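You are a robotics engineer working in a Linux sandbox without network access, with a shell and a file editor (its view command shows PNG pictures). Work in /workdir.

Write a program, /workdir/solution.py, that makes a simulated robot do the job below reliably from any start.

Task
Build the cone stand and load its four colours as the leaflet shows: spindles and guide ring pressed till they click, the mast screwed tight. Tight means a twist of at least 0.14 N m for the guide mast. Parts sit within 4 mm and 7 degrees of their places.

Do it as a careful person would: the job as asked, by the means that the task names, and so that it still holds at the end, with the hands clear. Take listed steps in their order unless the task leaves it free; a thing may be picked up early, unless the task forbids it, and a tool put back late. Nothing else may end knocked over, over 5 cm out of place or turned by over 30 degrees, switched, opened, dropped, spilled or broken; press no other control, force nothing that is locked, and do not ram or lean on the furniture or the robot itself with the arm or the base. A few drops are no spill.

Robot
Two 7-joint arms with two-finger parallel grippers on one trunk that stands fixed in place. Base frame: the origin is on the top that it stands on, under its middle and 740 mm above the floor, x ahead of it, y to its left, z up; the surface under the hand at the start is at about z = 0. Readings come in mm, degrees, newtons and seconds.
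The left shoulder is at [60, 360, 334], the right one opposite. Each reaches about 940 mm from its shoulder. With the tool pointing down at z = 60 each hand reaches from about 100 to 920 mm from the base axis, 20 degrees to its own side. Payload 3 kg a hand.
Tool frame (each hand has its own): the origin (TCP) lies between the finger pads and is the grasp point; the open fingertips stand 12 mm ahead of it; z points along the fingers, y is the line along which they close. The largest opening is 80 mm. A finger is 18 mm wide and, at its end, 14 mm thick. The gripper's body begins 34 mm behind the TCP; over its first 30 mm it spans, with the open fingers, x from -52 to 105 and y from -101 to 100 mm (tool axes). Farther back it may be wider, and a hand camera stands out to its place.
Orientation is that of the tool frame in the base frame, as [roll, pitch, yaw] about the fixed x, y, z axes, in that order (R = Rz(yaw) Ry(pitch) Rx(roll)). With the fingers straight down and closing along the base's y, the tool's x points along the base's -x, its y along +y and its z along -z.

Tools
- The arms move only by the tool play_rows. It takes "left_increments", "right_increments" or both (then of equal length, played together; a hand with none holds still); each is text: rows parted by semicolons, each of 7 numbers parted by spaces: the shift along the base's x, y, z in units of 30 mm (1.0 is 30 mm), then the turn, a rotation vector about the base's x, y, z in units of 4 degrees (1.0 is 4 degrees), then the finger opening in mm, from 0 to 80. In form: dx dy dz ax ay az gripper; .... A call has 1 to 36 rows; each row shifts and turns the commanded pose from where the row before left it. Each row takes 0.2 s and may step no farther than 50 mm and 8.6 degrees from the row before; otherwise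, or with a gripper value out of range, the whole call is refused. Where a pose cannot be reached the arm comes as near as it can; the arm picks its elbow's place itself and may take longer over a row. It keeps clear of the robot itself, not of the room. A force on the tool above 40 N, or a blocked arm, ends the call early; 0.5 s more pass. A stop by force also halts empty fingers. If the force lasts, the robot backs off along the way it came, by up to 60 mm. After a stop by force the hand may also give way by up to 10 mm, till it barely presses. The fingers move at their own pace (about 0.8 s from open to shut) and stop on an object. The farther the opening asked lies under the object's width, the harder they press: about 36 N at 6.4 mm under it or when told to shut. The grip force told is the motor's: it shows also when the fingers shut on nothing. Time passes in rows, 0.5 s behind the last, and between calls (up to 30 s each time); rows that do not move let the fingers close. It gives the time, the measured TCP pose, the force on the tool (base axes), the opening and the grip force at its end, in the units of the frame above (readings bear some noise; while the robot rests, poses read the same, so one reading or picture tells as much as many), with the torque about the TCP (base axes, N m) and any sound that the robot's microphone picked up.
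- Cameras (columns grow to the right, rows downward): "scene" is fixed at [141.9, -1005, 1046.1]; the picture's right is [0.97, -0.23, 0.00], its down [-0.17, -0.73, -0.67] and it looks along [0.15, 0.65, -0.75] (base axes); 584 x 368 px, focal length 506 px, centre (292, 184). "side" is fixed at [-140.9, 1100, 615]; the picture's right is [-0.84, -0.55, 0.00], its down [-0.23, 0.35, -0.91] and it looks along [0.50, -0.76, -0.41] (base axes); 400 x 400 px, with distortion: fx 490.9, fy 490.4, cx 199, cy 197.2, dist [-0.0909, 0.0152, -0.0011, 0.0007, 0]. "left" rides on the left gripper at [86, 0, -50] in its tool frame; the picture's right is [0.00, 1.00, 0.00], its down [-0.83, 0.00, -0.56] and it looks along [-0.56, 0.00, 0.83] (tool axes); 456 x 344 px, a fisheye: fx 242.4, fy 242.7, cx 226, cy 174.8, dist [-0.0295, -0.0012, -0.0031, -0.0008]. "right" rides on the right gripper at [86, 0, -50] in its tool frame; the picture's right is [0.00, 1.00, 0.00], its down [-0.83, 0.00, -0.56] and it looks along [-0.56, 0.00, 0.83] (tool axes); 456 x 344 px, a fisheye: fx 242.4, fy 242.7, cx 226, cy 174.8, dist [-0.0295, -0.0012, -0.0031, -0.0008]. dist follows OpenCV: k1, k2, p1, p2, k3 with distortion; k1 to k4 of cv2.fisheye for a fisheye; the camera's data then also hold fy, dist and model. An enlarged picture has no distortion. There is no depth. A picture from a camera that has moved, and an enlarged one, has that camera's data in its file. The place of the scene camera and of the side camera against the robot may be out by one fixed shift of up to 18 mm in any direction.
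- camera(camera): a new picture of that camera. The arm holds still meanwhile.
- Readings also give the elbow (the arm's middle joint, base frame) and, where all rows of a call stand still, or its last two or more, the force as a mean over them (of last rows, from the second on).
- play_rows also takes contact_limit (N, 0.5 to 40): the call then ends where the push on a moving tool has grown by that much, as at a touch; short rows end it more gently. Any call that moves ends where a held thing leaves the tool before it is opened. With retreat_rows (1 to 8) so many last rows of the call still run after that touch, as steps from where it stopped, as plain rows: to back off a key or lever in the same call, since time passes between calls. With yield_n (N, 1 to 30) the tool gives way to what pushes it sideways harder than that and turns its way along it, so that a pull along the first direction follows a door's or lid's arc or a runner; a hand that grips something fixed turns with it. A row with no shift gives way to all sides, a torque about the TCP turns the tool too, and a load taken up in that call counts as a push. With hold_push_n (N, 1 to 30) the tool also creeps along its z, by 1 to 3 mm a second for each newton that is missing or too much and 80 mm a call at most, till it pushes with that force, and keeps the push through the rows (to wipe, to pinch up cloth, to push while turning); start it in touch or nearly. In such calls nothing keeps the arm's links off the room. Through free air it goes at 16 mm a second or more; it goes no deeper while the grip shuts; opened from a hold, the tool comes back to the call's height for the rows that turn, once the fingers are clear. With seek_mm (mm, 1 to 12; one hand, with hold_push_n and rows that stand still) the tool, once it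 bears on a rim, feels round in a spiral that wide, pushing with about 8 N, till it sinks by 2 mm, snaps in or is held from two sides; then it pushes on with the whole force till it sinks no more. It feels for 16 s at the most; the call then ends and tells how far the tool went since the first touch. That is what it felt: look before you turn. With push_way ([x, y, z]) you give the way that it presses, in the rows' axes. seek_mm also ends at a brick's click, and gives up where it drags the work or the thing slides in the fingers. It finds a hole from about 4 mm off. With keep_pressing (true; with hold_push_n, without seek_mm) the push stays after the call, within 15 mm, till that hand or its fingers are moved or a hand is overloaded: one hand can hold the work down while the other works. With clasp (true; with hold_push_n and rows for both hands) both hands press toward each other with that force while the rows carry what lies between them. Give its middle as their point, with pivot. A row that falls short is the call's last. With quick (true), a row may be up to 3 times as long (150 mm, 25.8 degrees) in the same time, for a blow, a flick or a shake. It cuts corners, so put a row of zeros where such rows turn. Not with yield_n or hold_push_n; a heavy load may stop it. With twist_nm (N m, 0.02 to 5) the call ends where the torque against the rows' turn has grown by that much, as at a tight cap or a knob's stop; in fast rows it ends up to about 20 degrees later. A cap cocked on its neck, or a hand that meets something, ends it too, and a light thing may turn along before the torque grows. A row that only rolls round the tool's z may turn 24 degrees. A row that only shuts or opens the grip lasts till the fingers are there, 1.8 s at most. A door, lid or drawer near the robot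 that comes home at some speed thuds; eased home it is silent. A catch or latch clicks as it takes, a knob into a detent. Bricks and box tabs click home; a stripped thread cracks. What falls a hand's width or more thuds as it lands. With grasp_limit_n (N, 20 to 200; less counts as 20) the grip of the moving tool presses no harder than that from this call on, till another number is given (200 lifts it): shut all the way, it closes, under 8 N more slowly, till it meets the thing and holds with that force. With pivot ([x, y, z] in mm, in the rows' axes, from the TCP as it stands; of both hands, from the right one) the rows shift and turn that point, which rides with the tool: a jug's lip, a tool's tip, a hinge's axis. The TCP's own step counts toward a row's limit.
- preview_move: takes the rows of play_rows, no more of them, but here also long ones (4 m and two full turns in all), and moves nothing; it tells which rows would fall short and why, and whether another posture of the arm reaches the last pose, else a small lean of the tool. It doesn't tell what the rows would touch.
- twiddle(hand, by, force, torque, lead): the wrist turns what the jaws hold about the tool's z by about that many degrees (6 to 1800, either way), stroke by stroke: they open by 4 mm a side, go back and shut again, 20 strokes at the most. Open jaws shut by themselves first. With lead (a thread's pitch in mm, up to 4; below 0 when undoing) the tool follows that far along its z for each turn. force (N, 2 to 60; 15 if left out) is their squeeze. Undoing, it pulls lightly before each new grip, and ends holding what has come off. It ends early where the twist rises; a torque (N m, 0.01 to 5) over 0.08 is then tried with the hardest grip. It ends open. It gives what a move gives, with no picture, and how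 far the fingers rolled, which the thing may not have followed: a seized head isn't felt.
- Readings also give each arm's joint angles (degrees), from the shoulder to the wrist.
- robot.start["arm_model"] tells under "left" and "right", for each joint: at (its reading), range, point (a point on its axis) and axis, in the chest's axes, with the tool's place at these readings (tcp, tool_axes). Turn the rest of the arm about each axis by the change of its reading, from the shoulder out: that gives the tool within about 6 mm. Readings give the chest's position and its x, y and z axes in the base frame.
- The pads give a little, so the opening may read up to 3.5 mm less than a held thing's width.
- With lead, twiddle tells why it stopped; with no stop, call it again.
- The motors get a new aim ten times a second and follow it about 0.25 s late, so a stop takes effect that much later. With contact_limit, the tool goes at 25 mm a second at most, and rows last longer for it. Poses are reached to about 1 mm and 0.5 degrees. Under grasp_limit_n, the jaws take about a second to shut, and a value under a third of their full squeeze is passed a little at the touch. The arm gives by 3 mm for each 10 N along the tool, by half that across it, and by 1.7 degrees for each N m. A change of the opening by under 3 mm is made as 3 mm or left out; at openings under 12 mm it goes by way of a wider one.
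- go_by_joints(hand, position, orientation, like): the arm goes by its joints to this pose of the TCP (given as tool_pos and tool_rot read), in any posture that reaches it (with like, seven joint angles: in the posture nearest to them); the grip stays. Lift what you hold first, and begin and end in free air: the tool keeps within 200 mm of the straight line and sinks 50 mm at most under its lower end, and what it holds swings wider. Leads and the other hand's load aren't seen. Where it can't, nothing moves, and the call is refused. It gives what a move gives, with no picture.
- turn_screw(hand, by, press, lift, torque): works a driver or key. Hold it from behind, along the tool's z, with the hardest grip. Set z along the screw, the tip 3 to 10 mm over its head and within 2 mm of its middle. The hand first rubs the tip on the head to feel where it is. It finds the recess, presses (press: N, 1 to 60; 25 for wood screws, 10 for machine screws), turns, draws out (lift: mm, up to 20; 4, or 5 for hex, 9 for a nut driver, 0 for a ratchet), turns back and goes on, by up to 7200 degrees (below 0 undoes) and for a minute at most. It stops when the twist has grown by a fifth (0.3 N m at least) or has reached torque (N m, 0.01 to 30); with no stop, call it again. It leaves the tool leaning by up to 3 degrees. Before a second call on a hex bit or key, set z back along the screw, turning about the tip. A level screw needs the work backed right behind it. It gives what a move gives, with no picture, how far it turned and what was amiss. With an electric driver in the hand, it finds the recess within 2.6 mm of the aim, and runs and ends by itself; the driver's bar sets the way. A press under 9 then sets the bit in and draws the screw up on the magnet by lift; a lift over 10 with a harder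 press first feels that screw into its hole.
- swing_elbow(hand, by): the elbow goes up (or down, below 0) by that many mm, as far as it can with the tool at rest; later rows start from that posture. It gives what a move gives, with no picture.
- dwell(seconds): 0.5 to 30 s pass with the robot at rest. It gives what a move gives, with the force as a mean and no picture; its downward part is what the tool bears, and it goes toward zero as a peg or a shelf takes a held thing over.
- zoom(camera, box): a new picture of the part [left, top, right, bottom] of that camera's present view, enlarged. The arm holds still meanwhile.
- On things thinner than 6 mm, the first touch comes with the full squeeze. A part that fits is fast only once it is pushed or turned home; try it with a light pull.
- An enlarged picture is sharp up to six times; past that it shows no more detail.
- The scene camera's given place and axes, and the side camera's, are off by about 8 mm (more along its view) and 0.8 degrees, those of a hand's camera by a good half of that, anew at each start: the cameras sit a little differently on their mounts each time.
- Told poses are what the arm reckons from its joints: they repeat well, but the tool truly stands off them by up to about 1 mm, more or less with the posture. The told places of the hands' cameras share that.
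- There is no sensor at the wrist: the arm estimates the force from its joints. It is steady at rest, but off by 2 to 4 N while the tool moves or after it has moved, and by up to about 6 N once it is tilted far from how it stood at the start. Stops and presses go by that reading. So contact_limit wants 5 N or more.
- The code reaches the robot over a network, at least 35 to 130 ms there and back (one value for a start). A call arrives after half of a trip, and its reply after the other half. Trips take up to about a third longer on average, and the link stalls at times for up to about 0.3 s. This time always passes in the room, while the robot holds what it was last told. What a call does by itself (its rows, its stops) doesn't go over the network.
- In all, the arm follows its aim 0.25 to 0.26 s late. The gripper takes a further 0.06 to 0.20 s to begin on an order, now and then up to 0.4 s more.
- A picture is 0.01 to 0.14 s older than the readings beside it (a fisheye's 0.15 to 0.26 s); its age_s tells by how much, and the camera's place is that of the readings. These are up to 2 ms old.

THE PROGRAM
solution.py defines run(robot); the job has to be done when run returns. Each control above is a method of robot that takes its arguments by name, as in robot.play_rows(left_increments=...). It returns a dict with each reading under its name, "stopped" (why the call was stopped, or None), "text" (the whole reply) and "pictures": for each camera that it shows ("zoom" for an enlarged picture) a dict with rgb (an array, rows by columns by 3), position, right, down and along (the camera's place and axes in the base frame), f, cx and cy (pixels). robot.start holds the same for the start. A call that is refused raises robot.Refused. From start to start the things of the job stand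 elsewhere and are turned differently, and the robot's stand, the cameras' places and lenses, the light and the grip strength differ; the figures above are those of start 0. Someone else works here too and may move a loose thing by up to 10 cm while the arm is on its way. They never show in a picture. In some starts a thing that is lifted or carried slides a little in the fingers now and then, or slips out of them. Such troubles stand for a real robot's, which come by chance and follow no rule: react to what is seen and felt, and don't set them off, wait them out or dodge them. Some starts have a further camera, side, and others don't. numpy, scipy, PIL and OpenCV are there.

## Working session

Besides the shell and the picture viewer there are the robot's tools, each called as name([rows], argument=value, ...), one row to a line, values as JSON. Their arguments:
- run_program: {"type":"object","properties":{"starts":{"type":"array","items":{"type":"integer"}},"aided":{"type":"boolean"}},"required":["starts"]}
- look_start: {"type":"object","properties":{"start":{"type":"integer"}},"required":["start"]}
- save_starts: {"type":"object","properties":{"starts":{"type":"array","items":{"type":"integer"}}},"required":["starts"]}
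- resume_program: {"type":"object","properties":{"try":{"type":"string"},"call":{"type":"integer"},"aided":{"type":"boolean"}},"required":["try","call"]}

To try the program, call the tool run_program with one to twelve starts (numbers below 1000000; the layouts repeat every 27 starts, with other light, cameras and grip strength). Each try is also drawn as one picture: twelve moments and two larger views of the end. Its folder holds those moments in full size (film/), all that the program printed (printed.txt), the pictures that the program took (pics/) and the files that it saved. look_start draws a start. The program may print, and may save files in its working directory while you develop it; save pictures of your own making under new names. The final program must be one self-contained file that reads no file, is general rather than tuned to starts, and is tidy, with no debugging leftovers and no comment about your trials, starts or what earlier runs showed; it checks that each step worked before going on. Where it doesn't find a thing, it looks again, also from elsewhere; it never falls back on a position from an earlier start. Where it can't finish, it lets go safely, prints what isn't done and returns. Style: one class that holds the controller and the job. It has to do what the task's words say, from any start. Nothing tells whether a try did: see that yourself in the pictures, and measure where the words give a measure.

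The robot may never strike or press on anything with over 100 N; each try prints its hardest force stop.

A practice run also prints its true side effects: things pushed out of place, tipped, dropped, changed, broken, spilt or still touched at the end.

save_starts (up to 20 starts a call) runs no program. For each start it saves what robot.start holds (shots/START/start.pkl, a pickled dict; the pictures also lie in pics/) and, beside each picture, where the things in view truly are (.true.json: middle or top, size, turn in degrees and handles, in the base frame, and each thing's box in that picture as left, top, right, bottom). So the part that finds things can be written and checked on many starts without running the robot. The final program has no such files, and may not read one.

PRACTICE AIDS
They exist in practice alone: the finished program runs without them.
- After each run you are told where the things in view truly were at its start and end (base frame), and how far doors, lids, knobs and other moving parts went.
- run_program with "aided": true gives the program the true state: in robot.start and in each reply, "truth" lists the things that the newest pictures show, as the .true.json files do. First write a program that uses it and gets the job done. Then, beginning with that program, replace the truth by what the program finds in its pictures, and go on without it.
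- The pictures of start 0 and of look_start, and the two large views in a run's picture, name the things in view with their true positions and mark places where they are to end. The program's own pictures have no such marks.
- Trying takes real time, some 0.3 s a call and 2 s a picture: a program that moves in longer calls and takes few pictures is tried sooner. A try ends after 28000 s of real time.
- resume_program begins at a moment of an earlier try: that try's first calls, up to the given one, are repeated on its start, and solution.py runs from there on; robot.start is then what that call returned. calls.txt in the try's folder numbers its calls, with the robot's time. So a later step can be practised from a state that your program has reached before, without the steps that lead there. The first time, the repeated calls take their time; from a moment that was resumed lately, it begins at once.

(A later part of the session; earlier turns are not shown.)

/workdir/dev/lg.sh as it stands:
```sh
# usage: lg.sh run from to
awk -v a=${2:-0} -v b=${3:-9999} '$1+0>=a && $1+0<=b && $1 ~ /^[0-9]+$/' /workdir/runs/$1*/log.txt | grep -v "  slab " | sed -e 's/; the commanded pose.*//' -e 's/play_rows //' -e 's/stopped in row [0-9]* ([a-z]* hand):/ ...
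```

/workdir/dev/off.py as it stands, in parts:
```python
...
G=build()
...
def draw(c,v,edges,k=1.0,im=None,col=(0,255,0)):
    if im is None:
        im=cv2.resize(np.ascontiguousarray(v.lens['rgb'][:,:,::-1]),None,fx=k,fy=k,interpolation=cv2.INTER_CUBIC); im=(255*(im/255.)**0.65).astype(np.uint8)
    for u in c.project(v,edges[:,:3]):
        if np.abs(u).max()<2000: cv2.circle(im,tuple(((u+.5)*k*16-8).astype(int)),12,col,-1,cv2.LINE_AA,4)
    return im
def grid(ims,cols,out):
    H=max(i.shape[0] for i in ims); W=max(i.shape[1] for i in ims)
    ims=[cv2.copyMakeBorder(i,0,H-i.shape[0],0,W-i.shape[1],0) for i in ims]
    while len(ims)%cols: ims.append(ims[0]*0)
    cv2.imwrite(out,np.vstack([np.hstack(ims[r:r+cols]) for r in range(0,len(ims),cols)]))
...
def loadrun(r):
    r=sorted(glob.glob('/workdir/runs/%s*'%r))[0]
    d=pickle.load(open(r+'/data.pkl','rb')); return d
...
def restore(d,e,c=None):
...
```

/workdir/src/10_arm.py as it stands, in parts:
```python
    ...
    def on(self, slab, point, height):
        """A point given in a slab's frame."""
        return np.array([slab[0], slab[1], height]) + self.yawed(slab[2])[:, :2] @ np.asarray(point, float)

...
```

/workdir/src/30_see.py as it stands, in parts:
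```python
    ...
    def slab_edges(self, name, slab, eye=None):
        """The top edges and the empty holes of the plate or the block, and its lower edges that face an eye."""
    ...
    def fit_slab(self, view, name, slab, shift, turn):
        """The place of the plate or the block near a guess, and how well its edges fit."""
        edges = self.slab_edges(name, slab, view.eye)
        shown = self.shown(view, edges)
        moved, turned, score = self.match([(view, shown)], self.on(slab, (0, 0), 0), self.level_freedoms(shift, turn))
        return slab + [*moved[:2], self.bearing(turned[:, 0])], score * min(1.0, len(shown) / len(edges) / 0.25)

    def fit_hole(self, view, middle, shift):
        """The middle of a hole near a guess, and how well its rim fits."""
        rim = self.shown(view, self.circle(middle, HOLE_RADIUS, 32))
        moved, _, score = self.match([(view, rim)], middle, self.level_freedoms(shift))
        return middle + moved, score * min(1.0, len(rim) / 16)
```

run_program(starts=[14,15,16,17,18,19,20,21,22,23], aided=true)

```text
start 14: the program ran to its end; ended at 1105 s after 615 calls; force stops 0; side effects: none; picture: runs/023_start14/film.png
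truly, at the start (base frame, mm): cone stand base middle [335.0, 12.0, 8.0], turned -103.0 degrees; felt pad middle [295.0, 301.0, 5.0], turned -92.0 degrees; red embroidery cone middle [365.0, -157.0, 50.0], turned -84.0 degrees; felt pad middle [192.0, 284.0, 5.0], turned -96.0 degrees; yellow embroidery cone middle [179.0, -284.0, 50.0], turned -126.0 degrees; felt pad middle [373.0, 299.0, 5.0], turned -90.0 degrees; green embroidery cone middle [367.0, -239.0, 50.0], turned -69.0 degrees; felt pad middle [478.0, 419.0, 5.0], turned -59.0 degrees; blue embroidery cone middle [273.0, -193.0, 50.0], turned -101.0 degrees; cone spindle middle [206.0, 201.0, 52.0], turned -92.0 degrees; cone spindle middle [255.0, 199.0, 52.0], turned -92.0 degrees; cone spindle middle [305.0, 197.0, 52.0], turned -92.0 degrees; cone spindle middle [355.0, 195.0, 52.0], turned -92.0 degrees; guide mast middle [405.0, 193.0, 95.0], turned -92.0 degrees; guide ring middle [468.0, -398.0, 13.0], turned -83.0 degrees; cone stand leaflet middle [632.0, 87.0, 133.0], turned -82.0 degrees
truly, at the end (base frame, mm): cone stand base middle [335.0, 11.0, 8.0], turned -103.0 degrees; felt pad middle [372.0, -48.0, 20.0], turned -59.0 degrees; red embroidery cone middle [395.0, 48.0, 74.0], turned -53.0 degrees; felt pad middle [298.0, 71.0, 20.0], turned -94.0 degrees; yellow embroidery cone middle [372.0, -50.0, 74.0], turned 161.0 degrees; felt pad middle [395.0, 48.0, 20.0], turned -58.0 degrees; green embroidery cone middle [297.0, 70.0, 74.0], turned -23.0 degrees; felt pad middle [274.0, -26.0, 20.0], turned -88.0 degrees; blue embroidery cone middle [274.0, -27.0, 74.0], turned -129.0 degrees; cone spindle middle [275.0, -26.0, 48.0], turned -138.0 degrees; cone spindle middle [297.0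, 72.0, 47.0], turned 31.0 degrees; cone spindle middle [372.0, -49.0, 47.0], turned -103.0 degrees; cone spindle middle [395.0, 49.0, 47.0], turned -58.0 degrees; guide mast middle [335.0, 11.0, 90.0], turned 168.0 degrees; guide ring middle [335.0, 11.0, 178.0], turned -13.0 degrees; hooped cloth middle [685.0, -492.0, 5.0], turned -89.0 degrees
Trying again: the left hand met something on its way down to the yellow cone
Trying again: the left hand met something on its way down to the yellow cone
Trying again: the left hand met something on its way down to the yellow cone
Trying again: the left hand did not get to its pose
Trying again: the left hand did not get to its pose
Trying again: the left hand met something on its way down to the yellow cone
Trying again: the left hand met something on its way down to the yellow cone
The cone stand is built and loaded.

start 15: the program ran to its end; ended at 972 s after 525 calls; force stops 0; side effects: none; picture: runs/023_start15/film.png
truly, at the start (base frame, mm): cone stand base middle [321.0, 0.0, 8.0], turned -102.0 degrees; felt pad middle [162.0, 239.0, 5.0], turned -90.0 degrees; red embroidery cone middle [403.0, -188.0, 50.0], turned -108.0 degrees; felt pad middle [297.0, 335.0, 5.0], turned -81.0 degrees; yellow embroidery cone middle [201.0, -231.0, 50.0], turned -126.0 degrees; felt pad middle [399.0, 294.0, 5.0], turned -101.0 degrees; green embroidery cone middle [508.0, -215.0, 50.0], turned -71.0 degrees; felt pad middle [410.0, 394.0, 5.0], turned -100.0 degrees; blue embroidery cone middle [315.0, -206.0, 50.0], turned -88.0 degrees; cone spindle middle [282.0, 196.0, 52.0], turned -96.0 degrees; cone spindle middle [331.0, 191.0, 52.0], turned -96.0 degrees; cone spindle middle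 [381.0, 186.0, 52.0], turned -96.0 degrees; cone spindle middle [431.0, 181.0, 52.0], turned -96.0 degrees; guide mast middle [481.0, 177.0, 95.0], turned -96.0 degrees; guide ring middle [383.0, -383.0, 13.0], turned -114.0 degrees; cone stand leaflet middle [642.0, 54.0, 133.0], turned -86.0 degrees
truly, at the end (base frame, mm): cone stand base middle [321.0, 0.0, 8.0], turned -102.0 degrees; felt pad middle [283.0, 60.0, 20.0], turned 33.0 degrees; red embroidery cone middle [379.0, 38.0, 74.0], turned -165.0 degrees; felt pad middle [380.0, 38.0, 20.0], turned -107.0 degrees; yellow embroidery cone middle [359.0, -60.0, 74.0], turned 162.0 degrees; felt pad middle [262.0, -38.0, 20.0], turned 173.0 degrees; green embroidery cone middle [282.0, 58.0, 74.0], turned -98.0 degrees; felt pad middle [358.0, -59.0, 20.0], turned -127.0 degrees; blue embroidery cone middle [261.0, -39.0, 74.0], turned -130.0 degrees; cone spindle middle [261.0, -38.0, 47.0], turned -133.0 degrees; cone spindle middle [283.0, 60.0, 47.0], turned 33.0 degrees; cone spindle middle [359.0, -60.0, 47.0], turned -147.0 degrees; cone spindle middle [380.0, 38.0, 47.0], turned -58.0 degrees; guide mast middle [321.0, 0.0, 90.0], turned -98.0 degrees; guide ring middle [321.0, 0.0, 178.0], turned -103.0 degrees; spindle block middle [381.0, 186.0, 10.0], turned -96.0 degrees
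Trying again: the felt pad slipped out of the right hand
Trying again: the left hand met something on its way down to the yellow cone
The cone stand is built and loaded.

start 16: the program ran to its end; ended at 650 s after 335 calls; force stops 0; side effects: none; picture: runs/023_start16/film.png
truly, at the start (base frame, mm): cone stand base middle [336.0, 37.0, 8.0], turned -90.0 degrees; felt pad middle [275.0, 294.0, 5.0], turned -97.0 degrees; red embroidery cone middle [419.0, -174.0, 50.0], turned -115.0 degrees; felt pad middle [257.0, 425.0, 5.0], turned -93.0 degrees; yellow embroidery cone middle [320.0, -270.0, 50.0], turned -99.0 degrees; felt pad middle [440.0, 308.0, 5.0], turned -99.0 degrees; green embroidery cone middle [419.0, -275.0, 50.0], turned -87.0 degrees; felt pad middle [352.0, 322.0, 5.0], turned -88.0 degrees; blue embroidery cone middle [227.0, -176.0, 50.0], turned -91.0 degrees; cone spindle middle [242.0, 186.0, 52.0], turned -83.0 degrees; cone spindle middle [292.0, 192.0, 52.0], turned -83.0 degrees; cone spindle middle [341.0, 199.0, 52.0], turned -83.0 degrees; cone spindle middle [391.0, 205.0, 52.0], turned -83.0 degrees; guide mast middle [440.0, 212.0, 95.0], turned -83.0 degrees; guide ring middle [291.0, -452.0, 13.0], turned -119.0 degrees; cone stand leaflet middle [615.0, -80.0, 133.0], turned -82.0 degrees
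truly, at the end (base frame, mm): cone stand base middle [336.0, 36.0, 8.0], turned -90.0 degrees; felt pad middle [385.0, 86.0, 20.0], turned -67.0 degrees; red embroidery cone middle [419.0, -174.0, 50.0], turned -115.0 degrees; felt pad middle [286.0, 86.0, 20.0], turned 75.0 degrees; yellow embroidery cone middle [320.0, -270.0, 50.0], turned -99.0 degrees; felt pad middle [385.0, -13.0, 20.0], turned -128.0 degrees; green embroidery cone middle [419.0, -275.0, 50.0], turned -87.0 degrees; felt pad middle [352.0, 322.0, 5.0], turned -88.0 degrees; blue embroidery cone middle [227.0, -176.0, 50.0], turned -91.0 degrees; cone spindle middle [286.0, -14.0, 47.0], turned -104.0 degrees; cone spindle middle [286.0, 86.0, 47.0], turned -120.0 degrees; cone spindle middle [386.0, -14.0, 47.0], turned -136.0 degrees; cone spindle middle [386.0, 86.0, 47.0], turned -45.0 degrees; guide mast middle [336.0, 36.0, 90.0], turned -92.0 degrees; guide ring middle [291.0, -452.0, 13.0], turned -119.0 degrees; yarn cake middle [740.0, 575.0, 550.0], turned -91.0 degrees
Trying again: no hand can get at the felt pad
Trying again: no hand can get at the felt pad
Trying again: no hand can get at the felt pad
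Trying again: no hand can get at the felt pad
Trying again: no hand can get at the felt pad
Trying again: no hand can get at the felt pad
Trying again: no hand can get at the felt pad
Trying again: no hand can get at the felt pad
Trying again: no hand can get at the felt pad
Trying again: no hand can get at the felt pad
Trying again: no hand can get at the felt pad
Trying again: no hand can get at the felt pad
Stopping: too many attempts at one step
Not done: felt pad, red cone, yellow cone, green cone, blue cone, guide ring

start 17: the program ran to its end; ended at 1062 s after 552 calls; force stops 0; side effects: none; picture: runs/023_start17/film.png
truly, at the start (base frame, mm): cone stand base middle [321.0, -20.0, 8.0], turned -89.0 degrees; felt pad middle [209.0, 243.0, 5.0], turned -112.0 degrees; red embroidery cone middle [478.0, -129.0, 50.0], turned -95.0 degrees; felt pad middle [297.0, 319.0, 5.0], turned -89.0 degrees; yellow embroidery cone middle [289.0, -253.0, 50.0], turned -56.0 degrees; felt pad middle [399.0, 318.0, 5.0], turned -92.0 degrees; green embroidery cone middle [519.0, -248.0, 50.0], turned -105.0 degrees; felt pad middle [410.0, 406.0, 5.0], turned -92.0 degrees; blue embroidery cone middle [156.0, -123.0, 50.0], turned -117.0 degrees; cone spindle middle [292.0, 214.0, 52.0], turned -92.0 degrees; cone spindle middle [342.0, 213.0, 52.0], turned -92.0 degrees; cone spindle middle [392.0, 212.0, 52.0], turned -92.0 degrees; cone spindle middle [442.0, 210.0, 52.0], turned -92.0 degrees; guide mast middle [492.0, 209.0, 95.0], turned -92.0 degrees; guide ring middle [413.0, -435.0, 13.0], turned -85.0 degrees; cone stand leaflet middle [679.0, 39.0, 133.0], turned -94.0 degrees
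truly, at the end (base frame, mm): cone stand base middle [321.0, -20.0, 8.0], turned -90.0 degrees; felt pad middle [271.0, 30.0, 20.0], turned 166.0 degrees; red embroidery cone middle [370.0, 31.0, 74.0], turned -139.0 degrees; felt pad middle [372.0, -69.0, 20.0], turned -104.0 degrees; yellow embroidery cone middle [372.0, -69.0, 74.0], turned -71.0 degrees; felt pad middle [371.0, 31.0, 20.0], turned -121.0 degrees; green embroidery cone middle [271.0, 30.0, 74.0], turned -75.0 degrees; felt pad middle [271.0, -70.0, 20.0], turned -163.0 degrees; blue embroidery cone middle [273.0, -70.0, 74.0], turned -116.0 degrees; cone spindle middle [272.0, -70.0, 47.0], turned 121.0 degrees; cone spindle middle [271.0, 30.0, 47.0], turned 121.0 degrees; cone spindle middle [372.0, -69.0, 47.0], turned -165.0 degrees; cone spindle middle [371.0, 31.0, 47.0], turned -44.0 degrees; guide mast middle [321.0, -20.0, 90.0], turned -87.0 degrees; guide ring middle [321.0, -20.0, 178.0], turned 1.0 degrees; hooped cloth middle [685.0, -492.0, 5.0], turned -89.0 degrees
Trying again: the felt pad slipped out of the left hand
Trying again: the fingers missed the felt pad
Trying again: the felt pad slipped out of the left hand
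The cone stand is built and loaded.

start 18: the program ran to its end; ended at 667 s after 411 calls; force stops 0; side effects: none; picture: runs/023_start18/film.png
truly, at the start (base frame, mm): cone stand base middle [345.0, 55.0, 8.0], turned -77.0 degrees; felt pad middle [223.0, 368.0, 5.0], turned -88.0 degrees; red embroidery cone middle [385.0, -142.0, 50.0], turned -84.0 degrees; felt pad middle [302.0, 462.0, 5.0], turned -106.0 degrees; yellow embroidery cone middle [179.0, -228.0, 50.0], turned -90.0 degrees; felt pad middle [482.0, 341.0, 5.0], turned -96.0 degrees; green embroidery cone middle [350.0, -224.0, 50.0], turned -74.0 degrees; felt pad middle [379.0, 362.0, 5.0], turned -92.0 degrees; blue embroidery cone middle [255.0, -116.0, 50.0], turned -59.0 degrees; cone spindle middle [172.0, 225.0, 52.0], turned -91.0 degrees; cone spindle middle [222.0, 225.0, 52.0], turned -91.0 degrees; cone spindle middle [272.0, 224.0, 52.0], turned -91.0 degrees; cone spindle middle [322.0, 224.0, 52.0], turned -91.0 degrees; guide mast middle [372.0, 223.0, 95.0], turned -91.0 degrees; guide ring middle [330.0, -394.0, 13.0], turned -65.0 degrees; cone stand leaflet middle [631.0, 64.0, 133.0], turned -100.0 degrees
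truly, at the end (base frame, mm): cone stand base middle [345.0, 55.0, 8.0], turned -77.0 degrees; felt pad middle [223.0, 368.0, 5.0], turned -88.0 degrees; red embroidery cone middle [385.0, -142.0, 50.0], turned -84.0 degrees; felt pad middle [302.0, 462.0, 5.0], turned -106.0 degrees; yellow embroidery cone middle [179.0, -228.0, 50.0], turned -90.0 degrees; felt pad middle [482.0, 341.0, 5.0], turned -96.0 degrees; green embroidery cone middle [350.0, -224.0, 50.0], turned -74.0 degrees; felt pad middle [379.0, 362.0, 5.0], turned -92.0 degrees; blue embroidery cone middle [255.0, -116.0, 50.0], turned -59.0 degrees; cone spindle middle [172.0, 225.0, 52.0], turned -91.0 degrees; cone spindle middle [222.0, 225.0, 52.0], turned -91.0 degrees; cone spindle middle [272.0, 224.0, 52.0], turned -91.0 degrees; cone spindle middle [322.0, 224.0, 52.0], turned -91.0 degrees; guide mast middle [372.0, 223.0, 95.0], turned -91.0 degrees; guide ring middle [330.0, -394.0, 13.0], turned -65.0 degrees; yarn cake middle [740.0, 51.0, 550.0], turned -86.0 degrees
Trying again: the left camera could not be calibrated
Trying again: the left camera could not be calibrated
Trying again: the left camera could not be calibrated
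Trying again: the left camera could not be calibrated
Trying again: the left camera could not be calibrated
Trying again: the left camera could not be calibrated
Trying again: the left camera could not be calibrated
Trying again: the left camera could not be calibrated
Trying again: the left camera could not be calibrated
Trying again: the left camera could not be calibrated
Trying again: the left camera could not be calibrated
Trying again: the left camera could not be calibrated
Stopping: too many attempts at one step
Not done: guide mast, spindle, spindle, spindle, spindle, felt pad, felt pad, felt pad, felt pad, red cone, yellow cone, green cone, blue cone, guide ring

start 19: the program ran to its end; ended at 1306 s after 684 calls; force stops 0; side effects: none; picture: runs/023_start19/film.png
truly, at the start (base frame, mm): cone stand base middle [310.0, 14.0, 8.0], turned -108.0 degrees; felt pad middle [216.0, 291.0, 5.0], turned -58.0 degrees; red embroidery cone middle [392.0, -189.0, 50.0], turned -90.0 degrees; felt pad middle [292.0, 410.0, 5.0], turned -81.0 degrees; yellow embroidery cone middle [180.0, -212.0, 50.0], turned -105.0 degrees; felt pad middle [346.0, 281.0, 5.0], turned -110.0 degrees; green embroidery cone middle [285.0, -280.0, 50.0], turned -71.0 degrees; felt pad middle [380.0, 401.0, 5.0], turned -82.0 degrees; blue embroidery cone middle [282.0, -177.0, 50.0], turned -100.0 degrees; cone spindle middle [249.0, 182.0, 52.0], turned -87.0 degrees; cone spindle middle [298.0, 185.0, 52.0], turned -87.0 degrees; cone spindle middle [348.0, 188.0, 52.0], turned -87.0 degrees; cone spindle middle [398.0, 191.0, 52.0], turned -87.0 degrees; guide mast middle [448.0, 193.0, 95.0], turned -87.0 degrees; guide ring middle [393.0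, -446.0, 13.0], turned -72.0 degrees; cone stand leaflet middle [608.0, -88.0, 133.0], turned -96.0 degrees
truly, at the end (base frame, mm): cone stand base middle [310.0, 14.0, 8.0], turned -108.0 degrees; felt pad middle [373.0, 47.0, 20.0], turned -167.0 degrees; red embroidery cone middle [373.0, 47.0, 74.0], turned -139.0 degrees; felt pad middle [247.0, -18.0, 20.0], turned 156.0 degrees; yellow embroidery cone middle [342.0, -49.0, 74.0], turned -107.0 degrees; felt pad middle [342.0, -48.0, 20.0], turned -97.0 degrees; green embroidery cone middle [279.0, 76.0, 74.0], turned -14.0 degrees; felt pad middle [278.0, 78.0, 20.0], turned 123.0 degrees; blue embroidery cone middle [247.0, -17.0, 74.0], turned -134.0 degrees; cone spindle middle [247.0, -18.0, 47.0], turned -153.0 degrees; cone spindle middle [278.0, 77.0, 47.0], turned 27.0 degrees; cone spindle middle [342.0, -49.0, 47.0], turned -167.0 degrees; cone spindle middle [373.0, 47.0, 47.0], turned -77.0 degrees; guide mast middle [310.0, 14.0, 90.0], turned -121.0 degrees; guide ring middle [310.0, 14.0, 178.0], turned -18.0 degrees; yarn cake middle [740.0, -370.0, 550.0], turned -95.0 degrees
The cone stand is built and loaded.

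start 20: the program ran to its end; ended at 1077 s after 563 calls; force stops 0; side effects: none; picture: runs/023_start20/film.png
truly, at the start (base frame, mm): cone stand base middle [310.0, -8.0, 8.0], turned -78.0 degrees; felt pad middle [214.0, 303.0, 5.0], turned -70.0 degrees; red embroidery cone middle [373.0, -174.0, 50.0], turned -107.0 degrees; felt pad middle [310.0, 370.0, 5.0], turned -78.0 degrees; yellow embroidery cone middle [219.0, -279.0, 50.0], turned -63.0 degrees; felt pad middle [389.0, 301.0, 5.0], turned -88.0 degrees; green embroidery cone middle [315.0, -262.0, 50.0], turned -77.0 degrees; felt pad middle [411.0, 403.0, 5.0], turned -95.0 degrees; blue embroidery cone middle [282.0, -168.0, 50.0], turned -80.0 degrees; cone spindle middle [189.0, 211.0, 52.0], turned -93.0 degrees; cone spindle middle [239.0, 208.0, 52.0], turned -93.0 degrees; cone spindle middle [289.0, 205.0, 52.0], turned -93.0 degrees; cone spindle middle [339.0, 202.0, 52.0], turned -93.0 degrees; guide mast middle [389.0, 199.0, 95.0], turned -93.0 degrees; guide ring middle [450.0, -410.0, 13.0], turned -66.0 degrees; cone stand leaflet middle [567.0, 78.0, 133.0], turned -91.0 degrees
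truly, at the end (base frame, mm): cone stand base middle [310.0, -8.0, 8.0], turned -78.0 degrees; felt pad middle [348.0, 51.0, 20.0], turned -13.0 degrees; red embroidery cone middle [347.0, 51.0, 74.0], turned -125.0 degrees; felt pad middle [251.0, 30.0, 20.0], turned 116.0 degrees; yellow embroidery cone middle [368.0, -46.0, 74.0], turned -35.0 degrees; felt pad middle [369.0, -47.0, 20.0], turned 34.0 degrees; green embroidery cone middle [251.0, 32.0, 74.0], turned -6.0 degrees; felt pad middle [271.0, -68.0, 20.0], turned -173.0 degrees; blue embroidery cone middle [271.0, -67.0, 74.0], turned -98.0 degrees; cone spindle middle [271.0, -67.0, 47.0], turned -109.0 degrees; cone spindle middle [251.0, 31.0, 47.0], turned 57.0 degrees; cone spindle middle [369.0, -47.0, 47.0], turned 147.0 degrees; cone spindle middle [348.0, 51.0, 47.0], turned -123.0 degrees; guide mast middle [310.0, -8.0, 90.0], turned -105.0 degrees; guide ring middle [310.0, -8.0, 178.0], turned -33.0 degrees; yarn cake middle [740.0, -370.0, 550.0], turned -95.0 degrees
Trying again: the felt pad slipped out of the left hand
The cone stand is built and loaded.

start 21: the program ran to its end; ended at 966 s after 524 calls; force stops 0; side effects: none; picture: runs/023_start21/film.png
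truly, at the start (base frame, mm): cone stand base middle [330.0, 6.0, 8.0], turned -117.0 degrees; felt pad middle [162.0, 214.0, 5.0], turned -110.0 degrees; red embroidery cone middle [399.0, -193.0, 50.0], turned -96.0 degrees; felt pad middle [305.0, 323.0, 5.0], turned -57.0 degrees; yellow embroidery cone middle [170.0, -228.0, 50.0], turned -95.0 degrees; felt pad middle [469.0, 298.0, 5.0], turned -103.0 degrees; green embroidery cone middle [489.0, -283.0, 50.0], turned -118.0 degrees; felt pad middle [344.0, 417.0, 5.0], turned -103.0 degrees; blue embroidery cone middle [256.0, -190.0, 50.0], turned -93.0 degrees; cone spindle middle [264.0, 189.0, 52.0], turned -85.0 degrees; cone spindle middle [314.0, 193.0, 52.0], turned -85.0 degrees; cone spindle middle [363.0, 198.0, 52.0], turned -85.0 degrees; cone spindle middle [413.0, 202.0, 52.0], turned -85.0 degrees; guide mast middle [463.0, 207.0, 95.0], turned -85.0 degrees; guide ring middle [347.0, -441.0, 13.0], turned -127.0 degrees; cone stand leaflet middle [660.0, 13.0, 133.0], turned -92.0 degrees
truly, at the end (base frame, mm): cone stand base middle [330.0, 6.0, 8.0], turned -117.0 degrees; felt pad middle [308.0, 73.0, 20.0], turned 57.0 degrees; red embroidery cone middle [397.0, 26.0, 74.0], turned -63.0 degrees; felt pad middle [397.0, 28.0, 20.0], turned -84.0 degrees; yellow embroidery cone middle [351.0, -62.0, 74.0], turned -107.0 degrees; felt pad middle [262.0, -16.0, 20.0], turned -84.0 degrees; green embroidery cone middle [307.0, 72.0, 74.0], turned -101.0 degrees; felt pad middle [351.0, -62.0, 20.0], turned -99.0 degrees; blue embroidery cone middle [263.0, -15.0, 74.0], turned -45.0 degrees; cone spindle middle [263.0, -16.0, 48.0], turned -90.0 degrees; cone spindle middle [307.0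, 73.0, 47.0], turned 18.0 degrees; cone spindle middle [352.0, -61.0, 47.0], turned -161.0 degrees; cone spindle middle [397.0, 28.0, 47.0], turned -73.0 degrees; guide mast middle [330.0, 6.0, 90.0], turned -82.0 degrees; guide ring middle [330.0, 6.0, 178.0], turned -71.0 degrees; hooped cloth middle [685.0, -492.0, 5.0], turned -89.0 degrees
Trying again: the spindle's tip or its hole is not clear
The cone stand is built and loaded.

start 22: the program ran to its end; ended at 1612 s after 854 calls; force stops 0; side effects: none; picture: runs/023_start22/film.png
truly, at the start (base frame, mm): cone stand base middle [292.0, -1.0, 8.0], turned -99.0 degrees; felt pad middle [232.0, 293.0, 5.0], turned -106.0 degrees; red embroidery cone middle [386.0, -174.0, 50.0], turned -69.0 degrees; felt pad middle [279.0, 426.0, 5.0], turned -85.0 degrees; yellow embroidery cone middle [264.0, -252.0, 50.0], turned -68.0 degrees; felt pad middle [449.0, 290.0, 5.0], turned -97.0 degrees; green embroidery cone middle [348.0, -284.0, 50.0], turned -85.0 degrees; felt pad middle [422.0, 430.0, 5.0], turned -102.0 degrees; blue embroidery cone middle [213.0, -165.0, 50.0], turned -100.0 degrees; cone spindle middle [191.0, 183.0, 52.0], turned -89.0 degrees; cone spindle middle [241.0, 185.0, 52.0], turned -89.0 degrees; cone spindle middle [291.0, 186.0, 52.0], turned -89.0 degrees; cone spindle middle [341.0, 187.0, 52.0], turned -89.0 degrees; guide mast middle [391.0, 188.0, 95.0], turned -89.0 degrees; guide ring middle [356.0, -446.0, 13.0], turned -102.0 degrees; cone stand leaflet middle [580.0, -78.0, 133.0], turned -79.0 degrees
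truly, at the end (base frame, mm): cone stand base middle [292.0, -1.0, 8.0], turned -98.0 degrees; felt pad middle [349.0, 41.0, 20.0], turned -83.0 degrees; red embroidery cone middle [349.0, 39.0, 74.0], turned -18.0 degrees; felt pad middle [234.0, -43.0, 20.0], turned 156.0 degrees; yellow embroidery cone middle [334.0, -58.0, 74.0], turned -108.0 degrees; felt pad middle [333.0, -58.0, 20.0], turned -104.0 degrees; green embroidery cone middle [251.0, 56.0, 74.0], turned 80.0 degrees; felt pad middle [250.0, 56.0, 20.0], turned -160.0 degrees; blue embroidery cone middle [233.0, -42.0, 74.0], turned -123.0 degrees; cone spindle middle [235.0, -43.0, 47.0], turned -175.0 degrees; cone spindle middle [249.0, 56.0, 47.0], turned 36.0 degrees; cone spindle middle [334.0, -58.0, 47.0], turned -144.0 degrees; cone spindle middle [348.0, 41.0, 47.0], turned -68.0 degrees; guide mast middle [292.0, -1.0, 90.0], turned -113.0 degrees; guide ring middle [292.0, -1.0, 178.0], turned -9.0 degrees; yarn cake middle [740.0, -370.0, 550.0], turned -95.0 degrees
Trying again: the yellow cone slipped out of the left hand
Trying again: the green cone slipped out of the left hand
Trying again: the guide ring slipped out of the right hand
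The cone stand is built and loaded.

start 23: the program ran to its end; ended at 988 s after 519 calls; force stops 0; side effects: none; picture: runs/023_start23/film.png
truly, at the start (base frame, mm): cone stand base middle [316.0, 19.0, 8.0], turned -93.0 degrees; felt pad middle [196.0, 305.0, 5.0], turned -107.0 degrees; red embroidery cone middle [401.0, -144.0, 50.0], turned -97.0 degrees; felt pad middle [311.0, 421.0, 5.0], turned -91.0 degrees; yellow embroidery cone middle [204.0, -139.0, 50.0], turned -97.0 degrees; felt pad middle [383.0, 302.0, 5.0], turned -81.0 degrees; green embroidery cone middle [358.0, -252.0, 50.0], turned -105.0 degrees; felt pad middle [499.0, 328.0, 5.0], turned -63.0 degrees; blue embroidery cone middle [288.0, -146.0, 50.0], turned -113.0 degrees; cone spindle middle [254.0, 221.0, 52.0], turned -93.0 degrees; cone spindle middle [304.0, 219.0, 52.0], turned -93.0 degrees; cone spindle middle [354.0, 216.0, 52.0], turned -93.0 degrees; cone spindle middle [404.0, 214.0, 52.0], turned -93.0 degrees; guide mast middle [454.0, 212.0, 95.0], turned -93.0 degrees; guide ring middle [226.0, -397.0, 13.0], turned -95.0 degrees; cone stand leaflet middle [571.0, -95.0, 133.0], turned -94.0 degrees
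truly, at the end (base frame, mm): cone stand base middle [316.0, 19.0, 8.0], turned -93.0 degrees; felt pad middle [368.0, 65.0, 20.0], turned -63.0 degrees; red embroidery cone middle [367.0, 66.0, 74.0], turned -145.0 degrees; felt pad middle [263.0, -29.0, 20.0], turned 162.0 degrees; yellow embroidery cone middle [364.0, -35.0, 74.0], turned -130.0 degrees; felt pad middle [268.0, 71.0, 20.0], turned -142.0 degrees; green embroidery cone middle [268.0, 72.0, 74.0], turned -48.0 degrees; felt pad middle [363.0, -34.0, 20.0], turned -142.0 degrees; blue embroidery cone middle [263.0, -29.0, 74.0], turned -130.0 degrees; cone spindle middle [264.0, -29.0, 48.0], turned -173.0 degrees; cone spindle middle [269.0, 71.0, 47.0], turned 41.0 degrees; cone spindle middle [363.0, -34.0, 47.0], turned -78.0 degrees; cone spindle middle [369.0, 66.0, 47.0], turned -48.0 degrees; guide mast middle [316.0, 19.0, 90.0], turned 167.0 degrees; guide ring middle [316.0, 19.0, 178.0], turned -2.0 degrees; cone stand leaflet middle [571.0, -95.0, 133.0], turned -94.0 degrees
The cone stand is built and loaded.
```

```bash
cd /workdir; echo == 14; W=230 sh dev/lg.sh 023_start14 | grep -n -A45 "GRIP yellow" | head -70; echo == 16; W=200 sh dev/lg.sh 023_start16 270 400 | head -40; echo == 18; W=200 sh dev/lg.sh 023_start18 0 120; cat dev/off.py
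```

```text
== 14
123:430 GRIP yellow cone [ 179.5 -283.4 0. ] left 45 0 76 c57 t=792
124-437 close [ 178.3 -284.4 0. ] 0.72 true-est [0.7 0.4 0. ] tilt 0/0
125-439 ! left t=807 [ 178.6 -284.8 109.3] F [2.1, 0.3, 1.2] T [-0.11, 0.2, 0.04] w 65.8 0.1 left hand out of reach, approached as far as the arm can: row 2 (row 2: the arm would meet the robot's body; short by 11.0 mm and 0.0 degrees
126-439 off pose left [ 0.3 -0.4 29.8 0.1 0.1] [2.1, 0.3, 1.2] [ 63.8 36.5 17.3 102.5 -15.1 43.3 -46. ]
127-439 TROUBLE grasp the left hand met something on its way down to the yellow cone fit 0.72
128:440 GRIP yellow cone [ 178.3 -284.4 0. ] left 15 0 76 c74 t=809
129-449 close [ 178.2 -284.5 0. ] 0.72 true-est [0.8 0.5 0. ] tilt 0/0
130-451 ! left t=824 [ 177.6 -284.2 107.9] F [0.2, -1.1, 2.3] T [0.09, -0.08, 0.03] w 65.8 0.1 left hand out of reach, approached as far as the arm can: row 2 (row 2: the arm would meet the robot's body; short by 10.0 mm and 0.0 degre
131-451 off pose left [-0.6 0.3 28.4 0.1 0.1] [0.2, -1.1, 2.3] [ 64.5 36.3 16.5 102.8 -14.6 42.8 -76.2]
132-451 TROUBLE grasp the left hand met something on its way down to the yellow cone fit 0.72
133:452 GRIP yellow cone [ 178.2 -284.5 0. ] left 75 -12 76 c81 t=826
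134-461 close [ 178.7 -284.1 0. ] 0.74 true-est [0.3 0.1 0. ] tilt 0/0
135-463 ! left t=842 [ 179.2 -284. 117.3] F [0.2, 0.9, 2.3] T [0.04, -0.01, 0.06] w 65.8 0.1 left hand out of reach, approached as far as the arm can: row 2 (row 2: the arm would meet the robot's body; short by 19.0 mm and 0.0 degrees
136-463 off pose left [ 0.3 -0.6 37.9 -0.1 -0.1] [0.2, 0.9, 2.3] [ 74.7 31.1 4.6 112.2 6.7 26. -32.4]
137-463 TROUBLE grasp the left hand met something on its way down to the yellow cone fit 0.74
138:464 GRIP yellow cone [ 178.7 -284.1 0. ] left 165 22 76 c93 t=843
139-469 ! left t=854 [ 179.8 -283.6 160.3] F [2.3, 0.0, -0.1] T [0.0, 0.09, 0.04] w 65.8 0.0 left hand out of reach, approached as far as the arm can: row 1 (row 1: the arm would meet the robot's body; short by 4.0 mm and 0.0 degrees)
140-469 off pose left [-0.2 0.9 18.3 0.2 0.3] [2.3, 0.0, -0.1] [72.8 36. 2.2 91.3 19.5 65.7 49.8]
141-469 TROUBLE grasp the left hand did not get to its pose fit 0.74
142:470 GRIP yellow cone [ 178.7 -284.1 0. ] left 345 -22 76 c107 t=855
143-475 ! left t=868 [ 179.7 -283.8 161.3] F [1.5, 0.1, -0.8] T [0.07, -0.04, 0.14] w 65.8 0.1 left hand out of reach, approached as far as the arm can: row 1 (row 1: the arm would meet the robot's body; short by 4.0 mm and 0.0 degree
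144-475 off pose left [-0.3 0.7 19.3 -0.2 -0.3] [1.5, 0.1, -0.8] [ 70.3 36.1 5.4 91.3 17.6 65.4 -129.4]
145-475 TROUBLE grasp the left hand did not get to its pose fit 0.74
146:476 GRIP yellow cone [ 178.7 -284.1 0. ] left 45 0 76 c144 t=870
147-483 close [ 178.3 -284.5 0. ] 0.71 true-est [0.7 0.5 0. ] tilt 0/0
148-485 ! left t=883 [ 178.6 -285.1 109.4] F [-0.4, 0.2, 1.0] T [-0.01, -0.14, 0.07] w 65.8 0.1 left hand out of reach, approached as far as the arm can: row 2 (row 2: the arm would meet the robot's body; short by 11.0 mm and 0.0 degr
149-485 off pose left [ 0.3 -0.6 29.9 0.3 -0.1] [-0.4, 0.2, 1.0] [ 64.5 36.4 16.5 102.5 -14.2 43.2 -46.4]
150-485 TROUBLE grasp the left hand met something on its way down to the yellow cone fit 0.71
151:486 GRIP yellow cone [ 178.3 -284.5 0. ] left 15 0 76 c159 t=884
152-495 close [ 178.4 -284.7 0. ] 0.72 true-est [0.6 0.7 0. ] tilt 0/0
153-497 ! left t=899 [ 178.2 -284.4 108. ] F [0.7, 0.8, 0.9] T [-0.09, -0.07, 0.06] w 65.8 0.0 left hand out of reach, approached as far as the arm can: row 2 (row 2: the arm would meet the robot's body; short by 10.0 mm and 0.0 degre
154-497 off pose left [-0.2 0.3 28.5 -0.1 0.2] [0.7, 0.8, 0.9] [ 64.7 36.4 16.3 102.7 -14.4 42.9 -76.4]
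155-497 TROUBLE grasp the left hand met something on its way down to the yellow cone fit 0.72
156:498 GRIP yellow cone [ 178.4 -284.7 0. ] left 195 42 76 c140 t=901
157-506 close [ 179.2 -283.9 0. ] 0.79 true-est [-0.2 -0.1 0. ] tilt 0/0
158-510 picked 42.0 40.0
159-513 hold cone [-50.4 -0.3 59.5] 42.3 0.79 true-est [-0.6 0.9 -0.6] tilt 0/0 w 42.0 39.8
160-513 to plate [ 50. -50.] 0.0 [121.9 42.3]
161-520 hold cone [-50. 0.3 59.4] 41.9 0.85 true-est [ 0.5 1.4 -0.9] tilt 1/0 w 42.0 40.3
162-522 set down [371.5 -51.2 24.4]
163-526 seat fit [ 0.9 -0.5 2.2] 0.89 true-est [ 0.9 -0.1 0. ] tilt 0/0
164-526 GRIP green cone [ 366.2 -240.9 0. ] left 120 0 76 c0 t=946
165-533 close [ 366.5 -239.8 0. ] 0.74 true-est [0.5 0.8 0. ] tilt 0/0
166-537 picked 41.8 39.8
167-540 hold cone [ 1.3 0. 79.7] -0.6 0.76 true-est [ 0.4 1. -0.2] tilt 0/0 w 41.8 39.7
168-540 to plate [-50. 50.] 0.0 [166.5 -0.6]
169-546 hold cone [ 1.9 -0.4 78.9] -0.5 0.80 true-est [ 0.6 0. -0.2] tilt 1/0 w 41.8 40.4
170-548 set down [297.3 69.4 24.2]
171-552 seat fit [-0.5 -0.3 1.3] 0.83 true-est [ 0.3 -0.1 0. ] tilt 0/0
172-552 GRIP blue cone [ 272.3 -193.8 0. ] left 105 0 76 c4 t=986
173-560 close [ 272.4 -193.2 0. ] 0.77 true-est [0.6 0.2 0. ] tilt 0/0
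174-564 picked 42.2 39.6
175-567 hold cone [ 1.5 0.2 79. ] -0.3 0.75 true-est [ 0.4 0.4 -0.7] tilt 0/0 w 42.2 39.8
176-567 to plate [-50. -50.] 0.0 [77.3 -0.3]
177-574 hold cone [ 2.7 0.3 79.5] -1.2 0.81 true-est [-0.1 0.3 -0. ] tilt 1/1 w 42.2 40.1
178-576 set down [274.4 -26.7 23.9]
179-580 seat fit [-0.1 -0.7 0.9] 0.80 true-est [-0. -0.2 0. ] tilt 0/0
180-580 GRIP guide ring [ 465.7 -399.8 0. ] right 180 0 17 c0 t=1027
181-591 close [ 467.5 -398.3 0. ] 0.69 true-est [0.5 0.3 0. ] tilt 0/0
182-595 picked 21.4 39.6
183-598 hold ring [ 0.6 -0.9 20.4] -0.1 0.71 true-est [0.2 1.7 0.1] tilt 0/0 w 21.4 39.9
184-598 to plate [0. 0.] 0.0 [248.8 -0.1]
185-604 hold ring [ 0.7 0.5 19.5] 0.1 0.67 true-est [ 0.8 1. -1.5] tilt 0/0 w 21.4 39.4
186-606 set down [334.4 10.4 171.7]
187-607 ! right t=1087 [335.4 11. 186.9] F [0.9, 2.0, 1.1] T [0.07, 0.29, -0.07] w 21.4 39.5 the right tool went since the first touch: [0.4, -0.6, 0.0] | it sank and bears again, or is held from two sides
188-608 ! right t=1094 [335.1 10.9 185.5] F [0.3, 1.0, -0.6] T [0.09, 0.16, -0.09] w 21.4 39.9 the right tool went since the first touch: [-0.5, 0.0, -1.2] | heard: snap | it sank and bears again, or is held from two sides
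189-608 pressed [334.3 10.4 166. ]
190-612 seat fit [-0.1 0.4 0.9] 0.67 true-est [0.6 0.6 0. ] tilt 0/0
191-615 cpu 74.977517094 real 1050.9969339370728 t 1104.8
== 16
270 set down [387.1 85.4 40.5]
274 seat fit [-0.5 -0.1 -1.8] 0.89 true-est [-2. 0.4 0.5] tilt 0/0
274 GRIP felt pad [440.8 307.5 0. ] left 135 12 4 c1 t=542
281 close [440.9 307.7 0. ] 0.66 true-est [-0.9 0.3 0.5] tilt 0/0
285 picked 52.9 1.2
288 hold pad [-5.2 -0.1 17.9] 13.0 0.70 true-est [-2. 2. 2.5] tilt 0/1 w 52.9 1.0
288 to plate [ 50. -50.] 0.0 [105.1 13. ]
294 hold pad [-4.9 -0.1 17.4] 13.0 0.69 true-est [-0.8 2.5 2. ] tilt 1/0 w 52.9 0.9
296 set down [385.9 -15.9 41.2]
300 seat fit [ 0.4 1.7 -1.6] 0.88 true-est [-1. 2.5 0.5] tilt 0/0
300 GRIP felt pad [256.6 424.2 0. ] left 195 32 4 c10 t=583
307 close [257.8 424.9 0. ] 0.65 true-est [-0.8 0.1 0.5] tilt 0/0
311 picked 51.0 1.3
314 hold pad [-7.5 -0.8 17.7] 33.9 0.74 true-est [-0.9 0.7 1.6] tilt 0/2 w 51.0 1.4
314 to plate [-50. 50.] 0.0 [-0.4 33.9]
322 hold pad [-7.1 1.1 18.4] 34.2 0.71 true-est [0.3 1.3 2.6] tilt 2/1 w 51.0 1.7
324 set down [285.5 84.7 39.7]
328 seat fit [ 0.5 -0.3 -1.9] 0.83 true-est [0.6 0.7 0.5] tilt 0/0
328 TROUBLE choose_grip no hand can get at the felt pad fit 0.83
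329 TROUBLE choose_grip no hand can get at the felt pad fit 0.83
330 TROUBLE choose_grip no hand can get at the felt pad fit 0.83
331 TROUBLE choose_grip no hand can get at the felt pad fit 0.83
332 TROUBLE choose_grip no hand can get at the felt pad fit 0.83
332 TROUBLE choose_grip no hand can get at the felt pad fit 0.83
332 TROUBLE choose_grip no hand can get at the felt pad fit 0.83
332 TROUBLE choose_grip no hand can get at the felt pad fit 0.83
332 TROUBLE choose_grip no hand can get at the felt pad fit 0.83
332 TROUBLE choose_grip no hand can get at the felt pad fit 0.83
332 TROUBLE choose_grip no hand can get at the felt pad fit 0.83
332 TROUBLE choose_grip no hand can get at the felt pad fit 0.83
332 TROUBLE persist too many attempts at one step fit 0.83
335 cpu 43.412181734 real 576.2049596309662 t 649.7
== 18
 9 survey [338.2 44.9 12.2] [265.6 213.7 -1.4] [534.2 67.7 -10.1] ['red', 'yellow', 'green', 'blue'] []
 45 TROUBLE calibrate the left camera could not be calibrated fit 0.14
 79 TROUBLE calibrate the left camera could not be calibrated fit 0.14
 85 off pose left [ 0.3 -2.4 1.4 0. -0.1] [1.6, -1.8, 1.3] [ 32.9 9.1 13.8 132.2 -2.1 64. 1.6]
111 TROUBLE calibrate the left camera could not be calibrated fit 0.14
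import sys,pickle,glob,numpy as np,cv2,time
from types import SimpleNamespace
from scipy.spatial.transform import Rotation
def build():
    src=''.join(open(f).read() for f in sorted(glob.glob('/workdir/src/*.py')))
    G={'__name__':'sol'}; exec(compile(src,'sol','exec'),G); return G
G=build()
def make(start):
    class Refused(Exception): pass
    return G['ConeStand'](SimpleNamespace(start=start,Refused=Refused))
def mkview(c,hand,pic,tool,width=80):
    c.state[hand+'_tool_pos']=tool[0]; c.state[hand+'_tool_rot']=Rotation.from_matrix(tool[1]).as_euler('xyz',degrees=True); c.state[hand+'_width']=width
    return c.view(hand,pic)
def draw(c,v,edges,k=1.0,im=None,col=(0,255,0)):
    if im is None:
        im=cv2.resize(np.ascontiguousarray(v.lens['rgb'][:,:,::-1]),None,fx=k,fy=k,interpolation=cv2.INTER_CUBIC); im=(255*(im/255.)**0.65).astype(np.uint8)
    for u in c.project(v,edges[:,:3]):
        if np.abs(u).max()<2000: cv2.circle(im,tuple(((u+.5)*k*16-8).astype(int)),12,col,-1,cv2.LINE_AA,4)
    return im
def grid(ims,cols,out):
    H=max(i.shape[0] for i in ims); W=max(i.shape[1] for i in ims)
    ims=[cv2.copyMakeBorder(i,0,H-i.shape[0],0,W-i.shape[1],0) for i in ims]
    while len(ims)%cols: ims.append(ims[0]*0)
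    cv2.imwrite(out,np.vstack([np.hstack(ims[r:r+cols]) for r in range(0,len(ims),cols)]))
UP=np.array([0,0,1.])
def loadrun(r):
    r=sorted(glob.glob('/workdir/runs/%s*'%r))[0]
    d=pickle.load(open(r+'/data.pkl','rb')); return d
def upgrade(c,s):
    """old snapshots -> new API"""
    slabs={'table':np.zeros(3),'plate':s['plate'],'block':s['block'],'sheet':s['sheet']}; c.slabs=slabs
    for i,t in enumerate(s['things']):
        P=G['PARTS'][t.kind]; t.tried=[]; t.lost_at=None
        t.goal=c.new_place('plate',tuple(map(float,t.seat)) if t.seat is not None else (G['CORNERS'][(i-1)%4] if t.kind not in('mast','ring') else (0.,0.)),P['entry'],P['home'])
        t.place=t.goal if t.seat is not None else (c.slot(t.kind,(float(t.slot),0.)) if t.slot is not None else None)
    s['slabs']=slabs
def restore(d,e,c=None):
    import copy
    c=c or make(d['start']); s=copy.deepcopy(e['snap']); h=e['hand']
    if 'slabs' not in s: upgrade(c,s)
    c.things,c.slabs=s['things'],s['slabs']
    for a in c.arms.values(): a.held=None
    for k,j in e.get('joints',{}).items(): c.state[k+'_joint angles']=j; c.arms[k].facing=e['facing'][k]
    c.arms[h].held=s['held']; c.arms[h].camera_error=s['err']; c.arms[h].white=s['white']; c.arms[h].exposure=s.get('exposure',1.0)
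    return c,mkview(c,h,e['pic'],e['tool'],e['width'])
def at(d,n): return [e for e in d['views'] if e['n']==n][0]
np.set_printoptions(precision=2,suppress=True,linewidth=160)
```

```bash
cd /workdir; cat dev/sv.py; cat > dev/t17.py <<'E'
import sys; sys.path.insert(0,'dev')
from off import *
d=loadrun('023_start18')
ims=[]
for e in d['views']:
    if e['tag']=='sight_holes' and e['n']<46:
        c,v=restore(d,e)
        slab,sc=c.fit_slab(v,'plate',c.slabs['plate'],20,4)
        fits=[(h,*c.fit_hole(v,c.on(slab,h,15),6)) for h in G['SLABS']['plate']['holes']]
        print(e['n'],slab,sc,[round(f[2],2) for f in fits])
        im=draw(c,v,c.slab_edges('plate',slab,v.eye),1.0)
        ims.append(im)
grid(ims,3,'/tmp/a.png')
E
python dev/t17.py
```

```text
# usage: sv.py run n1 n2 ... : montage of views, with the believed places of things drawn
import sys; sys.path.insert(0,'/workdir/dev')
from off import *
ims=[]; d=None
for a in sys.argv[1:]:
    if 'start' in a: d=loadrun(a); continue
    e=min(d['views'],key=lambda e:abs(e['n']-int(a))); c,v=restore(d,e)
    ed=[np.zeros((0,6))]+[c.circle(t.foot,8,12) for t in c.things if t.foot is not None]
    im=draw(c,v,np.vstack(ed),520/v.lens['rgb'].shape[1]); cv2.putText(im,'%d %s'%(e['n'],e['tag']),(5,15),0,0.5,(0,0,255),1); ims.append(im)
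grid(ims,min(3,len(ims)),'/tmp/a.png')
18 [339.79  54.08  12.51] 0.8521445138152323 [0.91, 0.91, 0.92, 0.94, 0.93]
24 [342.63  47.87  12.33] 0.8275967408594161 [0.9, 0.94, 0.93, 0.92, 0.89]
29 [341.55  60.05  12.39] 0.7192975866218192 [0.93, 0.91, 0.93, 0.91, 0.95]
35 [346.85  59.9   12.46] 0.8427773653847902 [0.91, 0.9, 0.91, 0.95, 0.95]
42 [353.03  52.7   12.16] 0.8096040012126686 [0.94, 0.95, 0.89, 0.96, 0.95]
```

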